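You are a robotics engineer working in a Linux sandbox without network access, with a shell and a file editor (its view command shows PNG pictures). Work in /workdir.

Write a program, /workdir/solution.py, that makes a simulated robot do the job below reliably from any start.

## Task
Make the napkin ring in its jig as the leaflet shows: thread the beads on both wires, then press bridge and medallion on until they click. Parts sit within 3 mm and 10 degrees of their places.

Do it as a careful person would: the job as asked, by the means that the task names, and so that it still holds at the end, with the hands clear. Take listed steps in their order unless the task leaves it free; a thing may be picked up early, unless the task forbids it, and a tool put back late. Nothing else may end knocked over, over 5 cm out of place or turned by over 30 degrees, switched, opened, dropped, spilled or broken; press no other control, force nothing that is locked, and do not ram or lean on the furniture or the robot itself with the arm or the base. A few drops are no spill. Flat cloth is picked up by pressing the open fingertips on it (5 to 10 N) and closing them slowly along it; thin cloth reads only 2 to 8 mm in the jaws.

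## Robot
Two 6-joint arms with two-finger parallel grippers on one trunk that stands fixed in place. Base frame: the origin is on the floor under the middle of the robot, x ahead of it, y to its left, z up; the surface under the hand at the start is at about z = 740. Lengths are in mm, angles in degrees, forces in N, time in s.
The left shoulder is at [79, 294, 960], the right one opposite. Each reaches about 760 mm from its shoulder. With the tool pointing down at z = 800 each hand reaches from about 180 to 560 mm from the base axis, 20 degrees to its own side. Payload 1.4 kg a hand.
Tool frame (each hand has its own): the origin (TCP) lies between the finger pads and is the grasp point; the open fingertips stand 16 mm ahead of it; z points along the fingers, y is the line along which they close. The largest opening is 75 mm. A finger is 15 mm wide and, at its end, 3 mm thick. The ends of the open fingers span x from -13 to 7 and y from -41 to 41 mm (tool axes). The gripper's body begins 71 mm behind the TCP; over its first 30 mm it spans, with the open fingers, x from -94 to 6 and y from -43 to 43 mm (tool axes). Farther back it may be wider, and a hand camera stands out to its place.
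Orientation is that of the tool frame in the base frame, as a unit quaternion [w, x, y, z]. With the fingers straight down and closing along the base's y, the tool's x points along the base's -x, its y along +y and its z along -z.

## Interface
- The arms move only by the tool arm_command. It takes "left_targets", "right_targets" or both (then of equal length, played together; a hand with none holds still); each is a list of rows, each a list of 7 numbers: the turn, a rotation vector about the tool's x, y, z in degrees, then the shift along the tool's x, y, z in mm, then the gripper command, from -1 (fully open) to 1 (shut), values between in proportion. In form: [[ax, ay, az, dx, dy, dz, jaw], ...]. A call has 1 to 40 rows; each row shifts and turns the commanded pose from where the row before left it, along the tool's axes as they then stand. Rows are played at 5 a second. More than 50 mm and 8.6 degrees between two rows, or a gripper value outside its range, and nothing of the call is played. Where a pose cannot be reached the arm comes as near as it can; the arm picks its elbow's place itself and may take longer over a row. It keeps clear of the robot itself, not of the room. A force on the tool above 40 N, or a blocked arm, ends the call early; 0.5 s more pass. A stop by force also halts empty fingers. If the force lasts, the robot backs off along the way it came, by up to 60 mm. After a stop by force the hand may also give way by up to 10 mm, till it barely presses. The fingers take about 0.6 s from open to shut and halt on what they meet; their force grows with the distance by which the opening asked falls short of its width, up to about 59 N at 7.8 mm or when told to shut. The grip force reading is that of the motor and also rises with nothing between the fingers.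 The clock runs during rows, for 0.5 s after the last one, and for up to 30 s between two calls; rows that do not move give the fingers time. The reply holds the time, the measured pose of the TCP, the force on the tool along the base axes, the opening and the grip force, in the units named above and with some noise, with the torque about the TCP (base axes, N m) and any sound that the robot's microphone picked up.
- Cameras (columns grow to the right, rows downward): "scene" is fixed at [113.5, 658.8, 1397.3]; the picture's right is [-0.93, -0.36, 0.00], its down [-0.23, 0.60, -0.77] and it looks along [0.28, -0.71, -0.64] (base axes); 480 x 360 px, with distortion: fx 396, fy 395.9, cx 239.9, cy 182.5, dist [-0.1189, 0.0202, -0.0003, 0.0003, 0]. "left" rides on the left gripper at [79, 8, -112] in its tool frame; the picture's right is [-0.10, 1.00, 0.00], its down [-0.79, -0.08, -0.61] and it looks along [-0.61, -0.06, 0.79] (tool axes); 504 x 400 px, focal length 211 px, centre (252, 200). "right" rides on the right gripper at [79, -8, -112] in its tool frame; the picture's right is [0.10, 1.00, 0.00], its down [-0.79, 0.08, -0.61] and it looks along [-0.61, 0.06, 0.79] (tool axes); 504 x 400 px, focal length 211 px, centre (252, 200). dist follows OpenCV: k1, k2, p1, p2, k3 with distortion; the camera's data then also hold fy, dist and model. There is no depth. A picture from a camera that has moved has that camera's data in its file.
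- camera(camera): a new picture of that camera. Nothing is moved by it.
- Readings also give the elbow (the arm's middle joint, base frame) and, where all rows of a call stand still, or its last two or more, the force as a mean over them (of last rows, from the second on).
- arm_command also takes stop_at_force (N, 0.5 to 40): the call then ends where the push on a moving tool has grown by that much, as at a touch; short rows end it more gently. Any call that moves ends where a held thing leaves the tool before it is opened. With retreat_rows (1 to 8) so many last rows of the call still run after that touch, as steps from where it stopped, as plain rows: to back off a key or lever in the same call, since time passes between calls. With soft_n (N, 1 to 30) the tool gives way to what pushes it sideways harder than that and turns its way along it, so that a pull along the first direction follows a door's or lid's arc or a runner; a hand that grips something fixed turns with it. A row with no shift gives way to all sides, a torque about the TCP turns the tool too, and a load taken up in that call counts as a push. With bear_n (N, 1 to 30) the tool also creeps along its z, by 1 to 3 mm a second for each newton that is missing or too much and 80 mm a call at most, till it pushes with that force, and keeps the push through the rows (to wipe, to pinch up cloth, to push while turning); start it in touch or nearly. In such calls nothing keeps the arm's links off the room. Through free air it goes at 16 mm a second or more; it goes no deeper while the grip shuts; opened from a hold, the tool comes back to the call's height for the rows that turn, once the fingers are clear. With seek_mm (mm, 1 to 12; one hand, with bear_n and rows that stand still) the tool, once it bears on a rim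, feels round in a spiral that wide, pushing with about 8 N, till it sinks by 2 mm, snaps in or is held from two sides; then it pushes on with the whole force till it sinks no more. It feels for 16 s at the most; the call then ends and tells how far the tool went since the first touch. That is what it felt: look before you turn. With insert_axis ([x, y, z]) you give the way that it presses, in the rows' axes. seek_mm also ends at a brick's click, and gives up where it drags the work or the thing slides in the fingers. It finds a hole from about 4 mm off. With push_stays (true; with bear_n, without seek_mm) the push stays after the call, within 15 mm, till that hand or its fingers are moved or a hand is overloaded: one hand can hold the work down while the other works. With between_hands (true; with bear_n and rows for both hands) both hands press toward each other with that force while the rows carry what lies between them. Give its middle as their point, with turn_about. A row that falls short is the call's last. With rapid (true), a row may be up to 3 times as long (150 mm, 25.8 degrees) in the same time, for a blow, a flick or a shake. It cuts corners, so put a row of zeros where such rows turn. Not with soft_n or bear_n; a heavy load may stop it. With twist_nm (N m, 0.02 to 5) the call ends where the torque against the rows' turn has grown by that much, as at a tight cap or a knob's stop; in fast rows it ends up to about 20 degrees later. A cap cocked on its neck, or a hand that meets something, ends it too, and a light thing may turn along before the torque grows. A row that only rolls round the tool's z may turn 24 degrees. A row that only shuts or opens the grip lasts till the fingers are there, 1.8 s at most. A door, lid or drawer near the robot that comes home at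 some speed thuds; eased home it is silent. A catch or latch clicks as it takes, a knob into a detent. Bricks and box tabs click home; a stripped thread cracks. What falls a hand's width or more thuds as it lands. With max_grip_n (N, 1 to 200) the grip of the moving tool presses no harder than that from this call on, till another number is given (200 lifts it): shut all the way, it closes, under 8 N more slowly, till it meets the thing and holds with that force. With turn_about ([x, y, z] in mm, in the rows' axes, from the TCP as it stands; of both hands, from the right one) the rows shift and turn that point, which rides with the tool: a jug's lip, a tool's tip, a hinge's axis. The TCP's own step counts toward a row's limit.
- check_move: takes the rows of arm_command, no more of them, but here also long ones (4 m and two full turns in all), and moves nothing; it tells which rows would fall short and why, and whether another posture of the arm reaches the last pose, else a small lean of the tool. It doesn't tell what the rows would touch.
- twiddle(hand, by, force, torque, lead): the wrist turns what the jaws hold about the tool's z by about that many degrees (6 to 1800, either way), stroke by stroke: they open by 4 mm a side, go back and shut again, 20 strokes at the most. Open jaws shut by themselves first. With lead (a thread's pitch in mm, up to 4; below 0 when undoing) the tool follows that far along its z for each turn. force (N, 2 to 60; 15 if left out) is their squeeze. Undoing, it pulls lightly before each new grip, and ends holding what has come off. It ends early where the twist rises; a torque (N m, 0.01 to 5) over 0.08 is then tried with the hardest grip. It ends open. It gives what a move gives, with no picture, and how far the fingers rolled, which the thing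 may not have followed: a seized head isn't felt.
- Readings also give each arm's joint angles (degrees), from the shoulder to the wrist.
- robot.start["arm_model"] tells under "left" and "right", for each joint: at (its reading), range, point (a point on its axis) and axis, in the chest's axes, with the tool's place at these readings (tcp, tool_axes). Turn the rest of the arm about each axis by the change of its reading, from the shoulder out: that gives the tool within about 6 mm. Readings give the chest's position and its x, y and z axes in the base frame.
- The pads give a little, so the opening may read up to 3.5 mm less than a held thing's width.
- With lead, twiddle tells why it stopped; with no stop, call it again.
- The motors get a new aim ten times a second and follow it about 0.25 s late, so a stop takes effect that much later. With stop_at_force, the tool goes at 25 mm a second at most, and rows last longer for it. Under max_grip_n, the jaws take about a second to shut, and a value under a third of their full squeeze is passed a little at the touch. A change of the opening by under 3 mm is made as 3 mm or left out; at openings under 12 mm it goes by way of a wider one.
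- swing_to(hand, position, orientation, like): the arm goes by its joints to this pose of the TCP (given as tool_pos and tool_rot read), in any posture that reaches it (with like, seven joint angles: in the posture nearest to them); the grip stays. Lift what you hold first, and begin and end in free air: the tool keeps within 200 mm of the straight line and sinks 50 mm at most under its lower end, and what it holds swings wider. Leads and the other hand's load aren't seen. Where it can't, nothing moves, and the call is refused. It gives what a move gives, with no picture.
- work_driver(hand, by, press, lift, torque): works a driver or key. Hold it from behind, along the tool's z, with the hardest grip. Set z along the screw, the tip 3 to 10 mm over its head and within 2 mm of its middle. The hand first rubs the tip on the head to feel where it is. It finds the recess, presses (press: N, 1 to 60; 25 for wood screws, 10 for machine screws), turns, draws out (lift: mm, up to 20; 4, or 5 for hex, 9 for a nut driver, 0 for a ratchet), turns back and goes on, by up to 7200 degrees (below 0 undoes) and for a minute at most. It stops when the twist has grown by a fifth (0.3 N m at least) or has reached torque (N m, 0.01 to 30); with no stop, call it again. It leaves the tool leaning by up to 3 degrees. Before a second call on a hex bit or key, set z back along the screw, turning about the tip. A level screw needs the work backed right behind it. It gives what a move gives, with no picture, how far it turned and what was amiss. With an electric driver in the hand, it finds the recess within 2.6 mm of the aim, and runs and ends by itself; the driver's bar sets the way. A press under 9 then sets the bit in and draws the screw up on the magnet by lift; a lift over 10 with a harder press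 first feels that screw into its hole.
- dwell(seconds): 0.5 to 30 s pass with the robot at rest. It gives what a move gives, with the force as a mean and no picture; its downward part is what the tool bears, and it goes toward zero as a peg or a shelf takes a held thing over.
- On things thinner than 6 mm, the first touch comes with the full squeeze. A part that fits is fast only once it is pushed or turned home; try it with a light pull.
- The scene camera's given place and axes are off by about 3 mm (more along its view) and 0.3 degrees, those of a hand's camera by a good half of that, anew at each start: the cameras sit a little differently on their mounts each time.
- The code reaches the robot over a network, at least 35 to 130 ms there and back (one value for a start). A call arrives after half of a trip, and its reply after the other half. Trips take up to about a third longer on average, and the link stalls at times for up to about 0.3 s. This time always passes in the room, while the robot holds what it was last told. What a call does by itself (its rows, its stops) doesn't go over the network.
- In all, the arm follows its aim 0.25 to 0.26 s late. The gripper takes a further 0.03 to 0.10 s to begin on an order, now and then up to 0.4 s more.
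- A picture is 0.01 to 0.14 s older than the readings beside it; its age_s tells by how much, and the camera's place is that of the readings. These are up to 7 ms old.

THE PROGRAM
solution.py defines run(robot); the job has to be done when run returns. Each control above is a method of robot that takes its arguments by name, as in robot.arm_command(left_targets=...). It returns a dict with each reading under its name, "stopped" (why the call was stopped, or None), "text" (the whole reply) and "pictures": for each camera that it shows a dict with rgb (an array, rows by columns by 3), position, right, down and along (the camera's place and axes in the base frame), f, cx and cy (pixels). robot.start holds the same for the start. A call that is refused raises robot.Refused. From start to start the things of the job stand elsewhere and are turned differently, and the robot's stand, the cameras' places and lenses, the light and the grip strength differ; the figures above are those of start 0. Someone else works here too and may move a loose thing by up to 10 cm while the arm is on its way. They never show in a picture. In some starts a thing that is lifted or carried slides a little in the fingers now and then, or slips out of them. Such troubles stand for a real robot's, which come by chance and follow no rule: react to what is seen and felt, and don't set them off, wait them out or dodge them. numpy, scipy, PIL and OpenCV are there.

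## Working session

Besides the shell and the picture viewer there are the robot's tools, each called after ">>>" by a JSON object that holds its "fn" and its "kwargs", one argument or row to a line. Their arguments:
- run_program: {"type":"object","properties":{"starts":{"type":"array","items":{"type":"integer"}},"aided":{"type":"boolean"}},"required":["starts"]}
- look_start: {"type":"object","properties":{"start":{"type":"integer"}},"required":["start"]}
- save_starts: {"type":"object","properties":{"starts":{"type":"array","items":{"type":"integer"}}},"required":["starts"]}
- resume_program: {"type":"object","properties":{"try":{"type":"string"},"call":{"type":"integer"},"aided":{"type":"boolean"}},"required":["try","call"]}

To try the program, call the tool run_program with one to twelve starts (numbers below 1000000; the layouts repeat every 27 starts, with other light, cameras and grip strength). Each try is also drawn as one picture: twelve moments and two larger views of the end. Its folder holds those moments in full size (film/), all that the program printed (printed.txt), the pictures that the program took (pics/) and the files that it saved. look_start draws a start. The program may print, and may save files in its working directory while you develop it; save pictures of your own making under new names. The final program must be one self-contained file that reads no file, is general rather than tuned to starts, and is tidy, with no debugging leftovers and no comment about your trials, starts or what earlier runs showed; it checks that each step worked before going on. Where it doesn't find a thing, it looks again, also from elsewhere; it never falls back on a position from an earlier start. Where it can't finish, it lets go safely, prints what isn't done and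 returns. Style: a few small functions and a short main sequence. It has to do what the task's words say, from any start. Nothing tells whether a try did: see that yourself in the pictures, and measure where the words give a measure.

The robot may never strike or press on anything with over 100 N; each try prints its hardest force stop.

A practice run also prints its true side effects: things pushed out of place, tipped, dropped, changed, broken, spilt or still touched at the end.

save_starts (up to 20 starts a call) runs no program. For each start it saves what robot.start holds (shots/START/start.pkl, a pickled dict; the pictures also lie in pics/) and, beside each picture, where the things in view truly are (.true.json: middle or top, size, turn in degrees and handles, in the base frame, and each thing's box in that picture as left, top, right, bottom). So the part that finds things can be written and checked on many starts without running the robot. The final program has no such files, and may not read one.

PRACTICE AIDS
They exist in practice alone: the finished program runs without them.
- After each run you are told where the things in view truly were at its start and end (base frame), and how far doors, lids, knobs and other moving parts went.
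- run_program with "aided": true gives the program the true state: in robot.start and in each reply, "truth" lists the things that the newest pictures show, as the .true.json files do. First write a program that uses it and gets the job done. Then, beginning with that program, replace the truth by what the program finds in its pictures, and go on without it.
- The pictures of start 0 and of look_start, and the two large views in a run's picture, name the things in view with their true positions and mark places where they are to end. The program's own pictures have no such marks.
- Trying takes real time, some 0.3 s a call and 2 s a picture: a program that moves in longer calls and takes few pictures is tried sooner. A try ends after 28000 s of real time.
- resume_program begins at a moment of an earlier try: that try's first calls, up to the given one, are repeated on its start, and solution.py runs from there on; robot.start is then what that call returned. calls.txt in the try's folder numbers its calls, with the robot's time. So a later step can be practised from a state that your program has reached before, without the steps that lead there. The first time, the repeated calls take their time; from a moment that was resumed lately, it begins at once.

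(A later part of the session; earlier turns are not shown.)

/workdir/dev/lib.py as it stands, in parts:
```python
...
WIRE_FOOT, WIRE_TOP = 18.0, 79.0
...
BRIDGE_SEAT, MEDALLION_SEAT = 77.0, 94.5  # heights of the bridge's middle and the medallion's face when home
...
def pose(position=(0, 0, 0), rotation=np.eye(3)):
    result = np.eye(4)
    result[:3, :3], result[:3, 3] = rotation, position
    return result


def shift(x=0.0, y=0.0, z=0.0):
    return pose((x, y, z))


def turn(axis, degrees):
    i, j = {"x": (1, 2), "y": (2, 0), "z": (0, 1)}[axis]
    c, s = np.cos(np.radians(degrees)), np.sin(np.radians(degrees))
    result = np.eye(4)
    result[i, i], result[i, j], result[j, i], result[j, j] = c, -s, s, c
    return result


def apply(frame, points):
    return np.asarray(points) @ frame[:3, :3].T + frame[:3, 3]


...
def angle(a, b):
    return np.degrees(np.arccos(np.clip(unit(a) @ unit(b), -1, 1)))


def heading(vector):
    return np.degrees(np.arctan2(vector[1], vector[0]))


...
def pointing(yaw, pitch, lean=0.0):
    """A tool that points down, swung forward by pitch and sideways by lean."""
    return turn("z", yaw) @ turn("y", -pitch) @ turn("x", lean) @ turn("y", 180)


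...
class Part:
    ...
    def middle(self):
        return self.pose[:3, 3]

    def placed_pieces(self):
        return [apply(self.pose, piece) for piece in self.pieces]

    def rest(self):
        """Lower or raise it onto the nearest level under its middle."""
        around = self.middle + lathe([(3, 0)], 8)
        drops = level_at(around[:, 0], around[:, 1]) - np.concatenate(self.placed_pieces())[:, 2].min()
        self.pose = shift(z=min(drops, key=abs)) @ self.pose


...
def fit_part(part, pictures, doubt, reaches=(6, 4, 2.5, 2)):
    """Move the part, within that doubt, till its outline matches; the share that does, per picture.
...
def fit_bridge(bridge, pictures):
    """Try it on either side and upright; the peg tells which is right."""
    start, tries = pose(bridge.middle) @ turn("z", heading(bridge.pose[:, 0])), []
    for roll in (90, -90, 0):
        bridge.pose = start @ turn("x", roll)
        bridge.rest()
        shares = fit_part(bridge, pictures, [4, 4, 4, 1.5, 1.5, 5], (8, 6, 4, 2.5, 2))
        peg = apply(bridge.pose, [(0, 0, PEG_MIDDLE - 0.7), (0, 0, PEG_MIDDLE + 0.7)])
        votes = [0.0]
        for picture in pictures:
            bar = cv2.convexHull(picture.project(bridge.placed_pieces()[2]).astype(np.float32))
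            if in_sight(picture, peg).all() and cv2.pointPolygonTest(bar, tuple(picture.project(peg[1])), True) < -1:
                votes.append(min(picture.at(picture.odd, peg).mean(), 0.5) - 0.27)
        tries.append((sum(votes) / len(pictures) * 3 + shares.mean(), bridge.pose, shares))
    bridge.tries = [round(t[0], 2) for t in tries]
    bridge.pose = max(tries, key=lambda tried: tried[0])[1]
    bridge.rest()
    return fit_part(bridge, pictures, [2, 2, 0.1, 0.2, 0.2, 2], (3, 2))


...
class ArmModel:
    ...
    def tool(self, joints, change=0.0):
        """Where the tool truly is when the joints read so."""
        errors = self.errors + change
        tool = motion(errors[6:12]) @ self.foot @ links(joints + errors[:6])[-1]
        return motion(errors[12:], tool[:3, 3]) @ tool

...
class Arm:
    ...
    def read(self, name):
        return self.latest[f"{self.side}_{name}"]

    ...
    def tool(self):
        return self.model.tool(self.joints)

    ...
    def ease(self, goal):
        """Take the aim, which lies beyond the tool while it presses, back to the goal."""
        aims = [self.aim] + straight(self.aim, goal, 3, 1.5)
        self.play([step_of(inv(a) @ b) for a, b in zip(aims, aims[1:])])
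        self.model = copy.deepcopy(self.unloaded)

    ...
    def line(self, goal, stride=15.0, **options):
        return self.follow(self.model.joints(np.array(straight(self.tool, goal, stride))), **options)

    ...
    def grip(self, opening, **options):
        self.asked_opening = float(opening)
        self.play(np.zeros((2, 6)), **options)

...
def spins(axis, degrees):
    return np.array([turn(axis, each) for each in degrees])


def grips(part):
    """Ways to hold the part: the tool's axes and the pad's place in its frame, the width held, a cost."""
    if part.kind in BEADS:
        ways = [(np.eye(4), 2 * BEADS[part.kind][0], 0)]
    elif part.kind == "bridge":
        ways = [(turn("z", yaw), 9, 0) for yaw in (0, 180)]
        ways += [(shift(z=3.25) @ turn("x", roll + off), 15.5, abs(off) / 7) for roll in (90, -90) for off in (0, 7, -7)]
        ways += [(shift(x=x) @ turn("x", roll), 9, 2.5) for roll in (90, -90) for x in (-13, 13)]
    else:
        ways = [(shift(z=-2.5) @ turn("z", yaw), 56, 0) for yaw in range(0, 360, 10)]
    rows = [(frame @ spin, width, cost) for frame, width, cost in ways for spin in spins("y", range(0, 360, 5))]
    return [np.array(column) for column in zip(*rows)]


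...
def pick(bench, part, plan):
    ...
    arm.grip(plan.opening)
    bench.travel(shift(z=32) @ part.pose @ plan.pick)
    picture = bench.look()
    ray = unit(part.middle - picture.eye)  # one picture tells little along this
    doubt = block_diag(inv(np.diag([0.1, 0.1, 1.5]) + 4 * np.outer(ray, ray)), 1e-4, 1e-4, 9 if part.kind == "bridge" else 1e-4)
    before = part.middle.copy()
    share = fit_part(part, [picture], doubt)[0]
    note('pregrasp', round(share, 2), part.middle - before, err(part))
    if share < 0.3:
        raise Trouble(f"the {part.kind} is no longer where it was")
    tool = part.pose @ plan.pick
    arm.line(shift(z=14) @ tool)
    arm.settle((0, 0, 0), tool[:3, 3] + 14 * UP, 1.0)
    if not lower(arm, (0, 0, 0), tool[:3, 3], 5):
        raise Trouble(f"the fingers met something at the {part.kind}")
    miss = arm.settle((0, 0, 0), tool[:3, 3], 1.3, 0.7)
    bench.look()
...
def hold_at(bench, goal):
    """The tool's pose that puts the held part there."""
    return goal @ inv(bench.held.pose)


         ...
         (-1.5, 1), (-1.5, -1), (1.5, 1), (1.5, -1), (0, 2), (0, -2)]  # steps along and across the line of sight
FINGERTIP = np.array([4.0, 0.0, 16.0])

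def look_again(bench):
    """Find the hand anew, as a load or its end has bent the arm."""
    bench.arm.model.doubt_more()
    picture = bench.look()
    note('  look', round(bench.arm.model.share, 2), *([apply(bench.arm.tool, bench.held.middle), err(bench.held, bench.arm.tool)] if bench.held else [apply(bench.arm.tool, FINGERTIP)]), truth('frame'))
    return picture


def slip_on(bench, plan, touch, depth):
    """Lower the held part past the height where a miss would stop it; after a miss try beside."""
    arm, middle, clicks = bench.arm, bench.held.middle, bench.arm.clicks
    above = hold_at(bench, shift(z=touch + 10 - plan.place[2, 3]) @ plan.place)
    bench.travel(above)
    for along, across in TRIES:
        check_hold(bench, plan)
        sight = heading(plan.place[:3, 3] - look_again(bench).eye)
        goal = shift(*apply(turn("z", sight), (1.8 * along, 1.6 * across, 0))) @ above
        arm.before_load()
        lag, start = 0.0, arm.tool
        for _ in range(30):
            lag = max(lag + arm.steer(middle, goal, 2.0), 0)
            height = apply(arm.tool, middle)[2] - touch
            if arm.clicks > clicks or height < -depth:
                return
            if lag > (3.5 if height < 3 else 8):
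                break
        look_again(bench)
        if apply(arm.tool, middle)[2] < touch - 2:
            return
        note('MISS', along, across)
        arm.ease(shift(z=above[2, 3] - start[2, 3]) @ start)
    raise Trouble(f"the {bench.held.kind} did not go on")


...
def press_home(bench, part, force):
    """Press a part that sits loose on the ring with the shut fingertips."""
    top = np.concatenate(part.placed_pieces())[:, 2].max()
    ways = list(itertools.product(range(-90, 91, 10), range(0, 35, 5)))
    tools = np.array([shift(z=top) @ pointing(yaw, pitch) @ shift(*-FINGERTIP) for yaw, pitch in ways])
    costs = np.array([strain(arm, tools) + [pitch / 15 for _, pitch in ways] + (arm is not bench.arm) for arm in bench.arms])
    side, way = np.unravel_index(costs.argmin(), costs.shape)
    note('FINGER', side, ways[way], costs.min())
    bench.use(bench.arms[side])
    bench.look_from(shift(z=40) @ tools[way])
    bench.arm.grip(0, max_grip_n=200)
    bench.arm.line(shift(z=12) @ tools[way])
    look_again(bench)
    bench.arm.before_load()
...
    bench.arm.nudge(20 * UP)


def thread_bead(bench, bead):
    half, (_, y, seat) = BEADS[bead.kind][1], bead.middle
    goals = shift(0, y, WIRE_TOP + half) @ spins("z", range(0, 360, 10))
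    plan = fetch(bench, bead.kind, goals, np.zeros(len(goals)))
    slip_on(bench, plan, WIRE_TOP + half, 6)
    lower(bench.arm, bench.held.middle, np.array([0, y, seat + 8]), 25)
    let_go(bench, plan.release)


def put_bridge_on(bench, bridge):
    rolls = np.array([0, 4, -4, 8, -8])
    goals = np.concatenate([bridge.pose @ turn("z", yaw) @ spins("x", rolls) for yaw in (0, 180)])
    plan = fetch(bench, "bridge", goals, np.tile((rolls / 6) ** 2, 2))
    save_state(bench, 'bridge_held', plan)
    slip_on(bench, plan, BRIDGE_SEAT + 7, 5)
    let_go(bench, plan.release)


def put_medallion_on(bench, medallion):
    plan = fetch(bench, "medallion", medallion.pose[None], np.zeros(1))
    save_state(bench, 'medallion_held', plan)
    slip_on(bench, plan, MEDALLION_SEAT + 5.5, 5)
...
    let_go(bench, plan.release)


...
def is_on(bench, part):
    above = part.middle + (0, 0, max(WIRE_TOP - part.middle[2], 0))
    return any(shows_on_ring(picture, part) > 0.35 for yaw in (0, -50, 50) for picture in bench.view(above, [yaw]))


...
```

```bash
cd /workdir && python - <<'E'
p='src/85_steps.py';s=open(p).read()
s=s.replace("FINGERTIP = np.array([4.0, 0.0, 16.0])","FINGERTIP = np.array([6.0, 0.0, 16.0])  # between the lowest corners of fingers that lean forward")
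s=s.replace('''def slip_on(bench, plan, touch, depth):
    """Lower the held part past the height where a miss would stop it; after a miss try beside."""''','''def slip_on(bench, plan, touch, depth, give):
    """Lower the held part below the height where a miss would stop it, till the arm gives way; else try beside."""''')
s=s.replace('''            if arm.clicks > clicks or height < -depth:
                return
            if lag > (3.5 if height < 3 else 8):
                break
        look_again(bench)
        if apply(arm.tool, middle)[2] < touch - 2:
            return
''','''            if arm.clicks > clicks or height < -depth - 3:
                return
            if lag > give + 4.5 * (height > 3):
                break
        look_again(bench)
        if apply(arm.tool, middle)[2] < touch - depth:
            return
''')
s=s.replace("range(30):\n            lag","range(40):\n            lag")
s=s.replace('''    top = np.concatenate(part.placed_pieces())[:, 2].max()
    ways = list(itertools.product(range(-90, 91, 10), range(0, 35, 5)))
''','''    top = part.middle[2] + 4.5 * (part.kind == "bridge")
    ways = list(itertools.product(range(-15, 16, 5), range(5, 40, 5)))
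''')
s=s.replace("[pitch / 15 for _, pitch in ways]","[pitch / 15 + abs(yaw) / 20 for yaw, pitch in ways]")
s=s.replace("with the shut fingertips","with the fingertips, one on either side of its middle")
s=s.replace("bench.arm.grip(0, max_grip_n=200)","bench.arm.grip(14, max_grip_n=200)")
s=s.replace("bench.arm.line(shift(z=12) @ tools[way])","bench.arm.line(shift(z=13) @ tools[way])")
s=s.replace("slip_on(bench, plan, WIRE_TOP + half, 6)","slip_on(bench, plan, WIRE_TOP + half, 3, 3.5)")
s=s.replace("slip_on(bench, plan, MEDALLION_SEAT + 5.5, 5)","slip_on(bench, plan, MEDALLION_SEAT + 5.5, 2.2, 4.5)")
s=s.replace('''    slip_on(bench, plan, BRIDGE_SEAT + 7, 5)
''','''    slip_on(bench, plan, BRIDGE_SEAT + 7, 3.5, 5 + 9 * (1 - bench.arm.tool[2, 2] ** 2 if False else 1 - hold_at(bench, plan.place)[2, 2] ** 2))
    bench.arm.ease(hold_at(bench, shift(z=2) @ plan.place))
'''.replace("(1 - bench.arm.tool[2, 2] ** 2 if False else 1 - hold_at(bench, plan.place)[2, 2] ** 2)","(1 - hold_at(bench, plan.place)[2, 2] ** 2)"))
s=s.replace('''    bench.arm.ease(hold_at(bench, shift(z=2) @ plan.place))
''','''    bench.arm.ease(bench.arm.tool)
''')
open(p,'w').write(s)

p='src/35_parts.py';s=open(p).read()
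s=s.replace('''    bridge.rest()
    return fit_part(bridge, pictures, [2, 2, 0.1, 0.2, 0.2, 2], (3, 2))''','''    if abs(bridge.pose[2, 0]) < 0.07:
        roll = 90 * round(np.degrees(np.arctan2(bridge.pose[2, 1], bridge.pose[2, 2])) / 90)
        bridge.pose = pose(bridge.middle) @ turn("z", heading(bridge.pose[:, 0])) @ turn("x", roll)
        bridge.rest()
    return fit_part(bridge, pictures, [2, 2, 0.1, 0.1, 0.1, 2], (3, 2))''')
open(p,'w').write(s)

p='src/60_plan.py';s=open(p).read()
s=s.replace('''    rows = [(frame @ spin, width, cost) for frame, width, cost in ways for spin in spins("y", range(0, 360, 5))]
''','''    pitches = np.arange(-180, 180, 5)
    slants = (part.kind == "medallion") * ((pitches + 8) / 35) ** 2  # an upright hand presses best
    rows = [(frame @ spin, width, cost + slant) for frame, width, cost in ways
            for spin, slant in zip(spins("y", 180 + pitches), slants)]
''')
open(p,'w').write(s)

p='src/80_job.py';s=open(p).read()
s=s.replace('''    if share < 0.3:''','''    edge_on = part.kind == "medallion" and angle(part.pose[:3, 2], -ray) > 72
    if share < 0.3 and not edge_on:''')
open(p,'w').write(s)
p='src/90_main.py';s=open(p).read()
s=s.replace("> 0.35 for yaw","> 0.55 for yaw")
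open(p,'w').write(s)
E
dev/mk.sh; cd dev; python - <<'E'
from lib import *
np.set_printoptions(precision=2,suppress=True)
print(pointing(0,8)[:3,:3], turn('y',180-8)[:3,:3])
E
python t_parts.py 2>&1 | tail -14 | cut -c1-200
```

```text
[[-0.99  0.    0.14]
 [ 0.    1.    0.  ]
 [-0.14  0.   -0.99]] [[-0.99  0.    0.14]
 [ 0.    1.    0.  ]
 [-0.14  0.   -0.99]]
    b[-0.3 0.2 -0.1] b[ 0.5 -0.7 0.2] g[ 0.1 -0.2 0.3] g[0. 0.2 0.4] w[ 0.4 0.2 -0.1] w[-0.4 0.2 -0.1] w[-0.1 0.2 0.2] w[-0.1 0.3 0.2]
runs/008_start25 12 12 [ -0.07 191.68] [1.   1.   0.88 0.99 0.99 1.   0.97 0.93]
    medallion 0.81 [ 0.24 -0.45 -0.38] [0.92 1.   1.   1.  ] tilt 0/0 yaw 5/-85 0.5568864355999663
    bridge 0.59 [-1.05  0.48 -0.  ] [0.88 0.91 0.72 0.75] tilt 90/90 yaw 122/122 [0.95 0.44 0.77]
    b[ 0.1 -0.2 -0.1] b[ 0.2 -0.4 0. ] g[0.1 0.1 0.5] g[ 0. -0.2 0.6] w[ 0.2 -0. -0.1] w[-0.4 0.3 0.3] w[-0.5 -0.4 0. ] w[ 0.2 -0.7 -0. ]
runs/008_start26 12 12 [ -0.15 207.09] [0.98 0.98 0.95 0.95 0.97 0.95 0.9  0.93]
    medallion 0.88 [-0.41 -0.37 -0.4 ] [0.96 1.   0.92 1.  ] tilt 0/0 yaw 46/-44 0.6316602866696922
    bridge 0.90 [ 0.41 -0.33 -0.03] [0.92 0.8  0.68] tilt 90/90 yaw 110/-70 [0.23 0.91 0.81]
    b[-0.1 -0.3 0.1] b[-0.3 0.1 0.2] g[-0.2 0.  0.1] g[-0.1 -0.5 0.7] w[ 0.3 -0.5 -0.1] w[-0.2 0.4 0.1] w[-0.6 0.  0.5] w[-0.4 0. -0. ]
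runs/008_start3 12 12 [  0.07 195.65] [0.94 1.   0.92 0.92 0.96 0.99 0.91 0.94]
    medallion 0.54 [ 0.85  0.75 -1.27] [0.96 1.   1.   1.  ] tilt 33/34 yaw 44/-56 0.5249190440836593
    bridge 0.73 [-1.03 -0.88 -0.07] [0.72 0.72 0.89 0.83] tilt 90/90 yaw 48/48 [0.9  0.32 0.74]
    blue 0.93 [-0.06  0.29  0.09] [1.   0.96 1.   1.  ] tilt 56/116 yaw 68/-167 0
    b[-0.8 -0.1 -0.1] g[-0.1 0.2 0.4] g[0.3 0.4 0.6] w[-0.6 0.3 -0. ] w[-0.2 0.1 0. ] w[-0.2 0.5 0.1] w[-0.4 0.6 0.2]
```

```bash
cd /workdir; ls; ls src dev; wc -l src/*.py
```

```text
dev
pics
runs
shots
solution.py
src
start0
v
dev:
E.pkl
base.py
beadstats.py
dev
edge.py
lib.py
mk.sh
off.py
resume.txt
runs
t1.py
t10.py
t11.py
t12.py
t13.py
t14.py
t2.py
t2b.py
t3.py
t4.py
t5.py
t6.py
t7.py
t8.py
t9.py
t_parts.py
t_plan.py
tail_log.py
v
view.py
x1.py
x2.py
x3.py
x4.py
x_common.py

src:
10_head.py
20_kin.py
25_hand.py
30_picture.py
35_parts.py
36_find.py
40_model.py
50_arm.py
60_plan.py
70_bench.py
80_job.py
85_steps.py
90_main.py
  107 src/10_head.py
   31 src/20_kin.py
   51 src/25_hand.py
  168 src/30_picture.py
  192 src/35_parts.py
   89 src/36_find.py
   84 src/40_model.py
  113 src/50_arm.py
  132 src/60_plan.py
  119 src/70_bench.py
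  139 src/80_job.py
  101 src/85_steps.py
   69 src/90_main.py
 1395 total
```

```bash
cd /workdir; cat src/10_head.py src/80_job.py src/85_steps.py src/90_main.py
```

```text
"""Make the napkin ring: thread the beads, then press the bridge and the medallion on.

All places are in the jig's frame (origin on the table under the jig's middle, y along
the ring's frame, z up; mm and degrees). Each arm learns its own errors from every
picture in which it sees the jig, so that its true place is known in that frame.
"""
import collections
import copy
import functools
import itertools

import cv2
import numpy as np
from numpy.linalg import inv, norm
from scipy.linalg import block_diag
from scipy.spatial.transform import Rotation

TABLE_Z = 740.0
JIG = (-30.0, 30.0, -60.0, 60.0, 16.0)  # boxes: x from, x to, y from, y to, height
BOARDS = [(-118.0, 118.0, 102.3, 198.2, 10.0), (-84.9, 84.9, -198.2, -102.7, 10.0)]
BOARD_CHAMFER = 1.7
STUDS = ([(x - 1.5, x + 1.5, y - 1.5, y + 1.5, 15.0) for x in (-96, -48, 0, 48, 96) for y in (126, 174)]
         + [(-68.0, -42.0, y - 4.0, y + 4.0, 16.0) for y in (-132, -168)] + [(31.5, 36.5, -152.5, -147.5, 15.0)])
TABLE_FRONT = -222.0
WIRE_Y = (30.0, -30.0)
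WIRE_FOOT, WIRE_TOP = 18.0, 79.0
BEAD_ORDER = ("white", "blue", "white", "gold")
BEADS = {"white": (8.5, 7.0), "blue": (8.5, 7.0), "gold": (7.5, 5.5), "green": (8.5, 7.0)}  # radius, half height
BRIDGE_SEAT, MEDALLION_SEAT = 77.0, 94.5  # heights of the bridge's middle and the medallion's face when home
CLICKS = {"bridge": 1, "medallion": 2}  # how many have been heard once that part is home
LIGHT_GRIP = 22
UP = np.array([0.0, 0.0, 1.0])


class Trouble(Exception):
    """A step did not work out."""


# ---------------------------------------------------------------- poses

def pose(position=(0, 0, 0), rotation=np.eye(3)):
    result = np.eye(4)
    result[:3, :3], result[:3, 3] = rotation, position
    return result


def shift(x=0.0, y=0.0, z=0.0):
    return pose((x, y, z))


def turn(axis, degrees):
    i, j = {"x": (1, 2), "y": (2, 0), "z": (0, 1)}[axis]
    c, s = np.cos(np.radians(degrees)), np.sin(np.radians(degrees))
    result = np.eye(4)
    result[i, i], result[i, j], result[j, i], result[j, j] = c, -s, s, c
    return result


def apply(frame, points):
    return np.asarray(points) @ frame[:3, :3].T + frame[:3, 3]


def motion(step, centre=(0, 0, 0)):
    """The motion that turns by step[3:] about centre and shifts by step[:3]."""
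    rotation = Rotation.from_rotvec(step[3:], degrees=True).as_matrix()
    return pose(step[:3] + (centre - rotation @ centre), rotation)


def step_of(frame, centre=(0, 0, 0)):
    turned = Rotation.from_matrix(frame[:3, :3]).as_rotvec(degrees=True)
    return np.r_[apply(frame, centre) - centre, turned]


def unit(vectors):
    return vectors / (norm(vectors, axis=-1, keepdims=True) + 1e-12)


def angle(a, b):
    return np.degrees(np.arccos(np.clip(unit(a) @ unit(b), -1, 1)))


def heading(vector):
    return np.degrees(np.arctan2(vector[1], vector[0]))


def ramp(values, low, high):
    return np.clip((values - low) / (high - low), 0, 1)


def level_at(x, y):
    """The height of table, board or jig."""
    level = np.zeros(np.shape(x))
    for x0, x1, y0, y1, top in [JIG, *BOARDS]:
        level = np.where((x > x0) & (x < x1) & (y > y0) & (y < y1), top, level)
    return level


def grid(xs, ys, z=0.0):
    x, y = np.meshgrid(xs, ys, indexing="ij")
    return np.dstack([x, y, np.full(x.shape, z)])


def pointing(yaw, pitch, lean=0.0):
    """A tool that points down, swung forward by pitch and sideways by lean."""
    return turn("z", yaw) @ turn("y", -pitch) @ turn("x", lean) @ turn("y", 180)


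# ---------------------------------------------------------------- taking and putting down

def pick(bench, part, plan):
    """Take the part; afterwards bench.held is the part with its pose in the tool's frame."""
    arm = plan.arm
    bench.use(arm)
    arm.grip(plan.opening)
    bench.travel(shift(z=32) @ part.pose @ plan.pick)
    picture = bench.look()
    ray = unit(part.middle - picture.eye)  # one picture tells little along this
    doubt = block_diag(inv(np.diag([0.1, 0.1, 1.5]) + 4 * np.outer(ray, ray)), 1e-4, 1e-4, 9 if part.kind == "bridge" else 1e-4)
    before = part.middle.copy()
    share = fit_part(part, [picture], doubt)[0]
    note('pregrasp', round(share, 2), part.middle - before, err(part))
    edge_on = part.kind == "medallion" and angle(part.pose[:3, 2], -ray) > 72
    if share < 0.3 and not edge_on:
        raise Trouble(f"the {part.kind} is no longer where it was")
    tool = part.pose @ plan.pick
    arm.line(shift(z=14) @ tool)
    arm.settle((0, 0, 0), tool[:3, 3] + 14 * UP, 1.0)
    if not lower(arm, (0, 0, 0), tool[:3, 3], 5):
        raise Trouble(f"the fingers met something at the {part.kind}")
    miss = arm.settle((0, 0, 0), tool[:3, 3], 1.3, 0.7)
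    bench.look()
    arm.grip(0, max_grip_n=200 if part.kind == "medallion" else LIGHT_GRIP)
    note('grasp', miss, arm.read('opening'), arm.read('ft_force'))
    bench.parts.remove(part)
    bench.held, bench.taken_at, planned = part, arm.tool, inv(plan.grip)
    part.pose = pose(apply(inv(arm.tool), part.middle) * (1, 0, 1) + planned[:3, 3] * (0, 1, 0), planned[:3, :3])
    check_hold(bench, plan)
    arm.nudge(UP * 20)
    check_hold(bench, plan)


def lower(arm, point, target, stride):
    """Lower that point of the tool to the target, keeping it over it; False if it stays behind."""
    lag = 0.0
    while lag < 6:
        miss = target - apply(arm.tool, point)
        if miss[2] > -0.8:
            return True
        drop = min(stride, -miss[2] + 0.5)
        if not arm.nudge(miss * (0.6, 0.6, 0) - drop * UP, stop_at_force=14):
            return False
        lag = max(lag + drop - ((target - apply(arm.tool, point))[2] - miss[2]), 0)
    return False


def check_hold(bench, plan):
    if not -4.5 < bench.arm.read("opening") - plan.width < 1.5:
        raise Trouble(f"the {bench.held.kind} is not in the fingers as it should be")


def hold_at(bench, goal):
    """The tool's pose that puts the held part there."""
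    return goal @ inv(bench.held.pose)


def let_go(bench, opening):
    """Open, and draw the fingers straight back till they are clear of the part."""
    part, arm, start = bench.held, bench.arm, bench.arm.tool
    part.pose, bench.held = start @ part.pose, None
    arm.grip(opening)
    note('opened', apply(inv(start), arm.tool[:3, 3]))
    arm.settle((0, 0, 0), start[:3, 3], 3, 3)
    for tilt in (0, 0, 4, 8, 12):
        sideways = unit(np.cross(UP, start[:3, 2]))
        arm.line(motion(np.r_[0, 0, 0, tilt * sideways], start[:3, 3]) @ start @ shift(z=-BACK_OFF), 7)
        if apply(inv(start), arm.tool[:3, 3])[2] < 4 - BACK_OFF:
            break
    note('backed', apply(inv(start), arm.tool[:3, 3]))
    return part


def put_down(bench, tool, opening):
    bench.travel(shift(z=15) @ tool)
    bench.look()
    lower(bench.arm, (0, 0, 0), tool[:3, 3], 5)
    bench.parts.insert(0, let_go(bench, opening))


def free_spots(bench, part):
    """A few places on the bare table in front of the jig with the most room round them."""
    spots = grid(np.arange(-170, -60, 10), np.arange(-150, 151, 10)).reshape(-1, 3)
    ground = bench.ground(part)
    room = cv2.distanceTransform((ground.maps[1] == 0).astype(np.uint8), cv2.DIST_L2, 5)
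    room = np.minimum(room[tuple((spots[:, :2] + ground.HALF).astype(int).T)], 60.0)
    chosen = []
    while len(chosen) < 4 and room.max() > (20 if part.kind in BEADS else 40):
        chosen.append(spots[room.argmax()])
        room[norm(spots - chosen[-1], axis=1) < 60] = 0
    return chosen


def resting_goals(bench, part):
    """Where to put the part down for a better grip, and what each pose leaves to be done."""
    if part.kind in BEADS:
        turns = [(turn("z", yaw) @ turn("y", tilt + flip), abs(tilt) / 8 + 3 * (abs(tilt) > 22))
                 for yaw in range(0, 360, 15) for tilt in range(-90, 90, 10) for flip in (0, 180)]
    elif part.kind == "bridge":
        turns = [(turn("z", yaw) @ turn("x", roll), 0) for yaw in range(0, 360, 15) for roll in (90, -90, 0)]
    else:
        turns = [(turn("z", yaw), abs(yaw) / 30) for yaw in range(-180, 180, 10)]
    points = np.concatenate(part.pieces)
    spots, goals = free_spots(bench, part), []
    for turned, cost in turns:
        height = 1 - apply(turned, points)[:, 2].min()
        goals += [(shift(x, y, height) @ turned, cost) for x, y, _ in spots]
    if not goals:
        raise Trouble("there is no room on the table")
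    return [np.array(column) for column in zip(*goals)]


def choose_plan(bench, part, goals, costs, patience):
    """The plan for the part, and whether it leads to a goal rather than to a place for a new grip."""
    direct = Plan(np.inf)
    if part.kind not in BEADS or is_upright(part):
        direct = plan_move(bench, part, goals, costs, 20 if part.kind == "bridge" else 14)
    if direct.cost > patience:
        detour = plan_move(bench, part, *resting_goals(bench, part), 12)
        if detour.cost + patience < direct.cost:
            return detour, False
    if direct.cost == np.inf:
        raise Trouble(f"the {part.kind} cannot be reached")
    return direct, True


def fetch(bench, kind, goals, costs):
    """Take a part of that kind so that it can be brought to one of the goals; regrip it where needed."""
    for patience in (4.5, 6, 9, 12, 20):
        part = bench.inspect(kind)
        note('inspected', kind, part.middle, part.pose[:3, 2], err(part))
        plan, direct = choose_plan(bench, part, goals, costs, patience)
        note('plan' if direct else 'REGRIP', round(plan.cost, 1), show(part, plan))
        pick(bench, part, plan)
        if direct:
            return plan
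        put_down(bench, hold_at(bench, plan.place), plan.release)
    raise Trouble(f"no fitting grip on the {kind} was found")
# ---------------------------------------------------------------- putting parts on

TRIES = [(0, 0), (-1, 0), (1, 0), (-2, 0), (2, 0), (-0.5, 1), (-0.5, -1), (0.5, 1), (0.5, -1), (-3, 0), (3, 0),
         (-1.5, 1), (-1.5, -1), (1.5, 1), (1.5, -1), (0, 2), (0, -2)]  # steps along and across the line of sight
FINGERTIP = np.array([6.0, 0.0, 16.0])  # between the lowest corners of fingers that lean forward


def look_again(bench):
    """Find the hand anew, as a load or its end has bent the arm."""
    bench.arm.model.doubt_more()
    picture = bench.look()
    note('  look', round(bench.arm.model.share, 2), *([apply(bench.arm.tool, bench.held.middle), err(bench.held, bench.arm.tool)] if bench.held else [apply(bench.arm.tool, FINGERTIP)]), truth('frame'))
    return picture


def slip_on(bench, plan, touch, depth, give):
    """Lower the held part below the height where a miss would stop it, till the arm gives way; else try beside."""
    arm, middle, clicks = bench.arm, bench.held.middle, bench.arm.clicks
    above = hold_at(bench, shift(z=touch + 10 - plan.place[2, 3]) @ plan.place)
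    bench.travel(above)
    for along, across in TRIES:
        check_hold(bench, plan)
        sight = heading(plan.place[:3, 3] - look_again(bench).eye)
        goal = shift(*apply(turn("z", sight), (1.8 * along, 1.6 * across, 0))) @ above
        arm.before_load()
        lag, start = 0.0, arm.tool
        for _ in range(40):
            lag = max(lag + arm.steer(middle, goal, 2.0), 0)
            height = apply(arm.tool, middle)[2] - touch
            if arm.clicks > clicks or height < -depth - 3:
                return
            if lag > give + 4.5 * (height > 3):
                break
        look_again(bench)
        if apply(arm.tool, middle)[2] < touch - depth:
            return
        note('MISS', along, across)
        arm.ease(shift(z=above[2, 3] - start[2, 3]) @ start)
    raise Trouble(f"the {bench.held.kind} did not go on")


def press(bench, point, goal, clicks, force):
    """Press harder and harder till so many clicks are heard, keeping the ring upright; then ease off."""
    arm = bench.arm
    for count in range(80):
        sunk = apply(goal, point)[2] - apply(arm.tool, point)[2]
        if arm.clicks >= clicks or arm.read("ft_force")[2] > force or sunk > 9:
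            break
        arm.steer(point, goal, 1.5)
        if count % 3 == 2:
            look_again(bench)
    note('pressed', arm.clicks, 'of', clicks, count, arm.read('ft_force'), sunk)
    arm.ease(goal)
    look_again(bench)
    for _ in range(2):
        arm.steer(point, goal, 0)


def press_home(bench, part, force):
    """Press a part that sits loose on the ring with the fingertips, one on either side of its middle."""
    top = part.middle[2] + 4.5 * (part.kind == "bridge")
    ways = list(itertools.product(range(-15, 16, 5), range(5, 40, 5)))
    tools = np.array([shift(z=top) @ pointing(yaw, pitch) @ shift(*-FINGERTIP) for yaw, pitch in ways])
    costs = np.array([strain(arm, tools) + [pitch / 15 + abs(yaw) / 20 for yaw, pitch in ways] + (arm is not bench.arm) for arm in bench.arms])
    side, way = np.unravel_index(costs.argmin(), costs.shape)
    note('FINGER', side, ways[way], costs.min())
    bench.use(bench.arms[side])
    bench.look_from(shift(z=40) @ tools[way])
    bench.arm.grip(14, max_grip_n=200)
    bench.arm.line(shift(z=13) @ tools[way])
    look_again(bench)
    bench.arm.before_load()
    press(bench, FINGERTIP, tools[way], CLICKS[part.kind], force)
    bench.arm.nudge(20 * UP)


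def thread_bead(bench, bead):
    half, (_, y, seat) = BEADS[bead.kind][1], bead.middle
    goals = shift(0, y, WIRE_TOP + half) @ spins("z", range(0, 360, 10))
    plan = fetch(bench, bead.kind, goals, np.zeros(len(goals)))
    slip_on(bench, plan, WIRE_TOP + half, 3, 3.5)
    lower(bench.arm, bench.held.middle, np.array([0, y, seat + 8]), 25)
    let_go(bench, plan.release)


def put_bridge_on(bench, bridge):
    rolls = np.array([0, 4, -4, 8, -8])
    goals = np.concatenate([bridge.pose @ turn("z", yaw) @ spins("x", rolls) for yaw in (0, 180)])
    plan = fetch(bench, "bridge", goals, np.tile((rolls / 6) ** 2, 2))
    save_state(bench, 'bridge_held', plan)
    slip_on(bench, plan, BRIDGE_SEAT + 7, 3.5, 5 + 9 * (1 - hold_at(bench, plan.place)[2, 2] ** 2))
    bench.arm.ease(bench.arm.tool)
    let_go(bench, plan.release)


def put_medallion_on(bench, medallion):
    plan = fetch(bench, "medallion", medallion.pose[None], np.zeros(1))
    save_state(bench, 'medallion_held', plan)
    slip_on(bench, plan, MEDALLION_SEAT + 5.5, 2.2, 4.5)
    press(bench, bench.held.middle, hold_at(bench, plan.place), CLICKS["medallion"], 30)
    let_go(bench, plan.release)
# ---------------------------------------------------------------- the job

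def ring_parts():
    """The parts in their places, in the leaflet's order."""
    parts, floor = [], WIRE_FOOT
    for colour in BEAD_ORDER:
        parts += [Part(colour, shift(0, y, floor + BEADS[colour][1])) for y in WIRE_Y]
        floor += 2 * BEADS[colour][1]
    return parts + [Part("bridge", shift(z=BRIDGE_SEAT) @ turn("z", 90)), Part("medallion", shift(z=MEDALLION_SEAT))]


def shows_on_ring(picture, part):
    """How well the picture shows the part in its place."""
    if part.kind in BEADS:
        aside = unit(np.cross(picture.eye - part.middle, UP))
        spots = [part.middle + y * aside + z * UP for y in (-5, -3.5, 3.5, 5) for z in (-1, 1, 3)]
        note('   colours', {c: picture.at(picture.like[c], np.array(spots)).mean().round(2).item() for c in BEADS})
        return picture.at(picture.like[part.kind], np.array(spots)).mean()
    seen = Part(part.kind, part.pose)
    share = fit_part(seen, [picture], [2, 2, 2, 2, 2, 2], (5, 3, 2))[0]
    note('   seen', share, seen.middle, err(seen), truth('frame'))
    return share


def is_on(bench, part):
    above = part.middle + (0, 0, max(WIRE_TOP - part.middle[2], 0))
    return any(shows_on_ring(picture, part) > 0.55 for yaw in (0, -50, 50) for picture in bench.view(above, [yaw]))


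def put_back(bench):
    """Set down what the hand still holds where it came from."""
    if bench.held:
        bench.arm.grip(0)
        if bench.arm.read("opening") > 4:
            put_down(bench, bench.taken_at, bench.arm.read("opening") + 12)
    bench.held = None


def build_in(bench, part):
    """Bring the part onto the ring; after a mishap look over the bench and try again."""
    for _ in range(6):
        try:
            {"bridge": put_bridge_on, "medallion": put_medallion_on}.get(part.kind, thread_bead)(bench, part)
        except Trouble as trouble:
            note('TROUBLE', trouble)
            print(f"Trying again: {trouble}.")
            put_back(bench)
        if is_on(bench, part):
            break
        note('NOT ON')
        bench.survey()
    else:
        raise Trouble(f"the {part.kind} could not be put on")
    bench.built.append(part)
    save_state(bench, 'built%d' % len(bench.built))
    for force in (30, 35, 35):
        if bench.arm.clicks < CLICKS.get(part.kind, 0):
            press_home(bench, part, force)
    note('BUILT', part.kind, err(part))


def main(robot):
    bench, parts = Bench(robot), ring_parts()
    for bench.arm in bench.arms:
        bench.park()
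    bench.survey()
    for part in parts:
        build_in(bench, part)
    bench.park()
```

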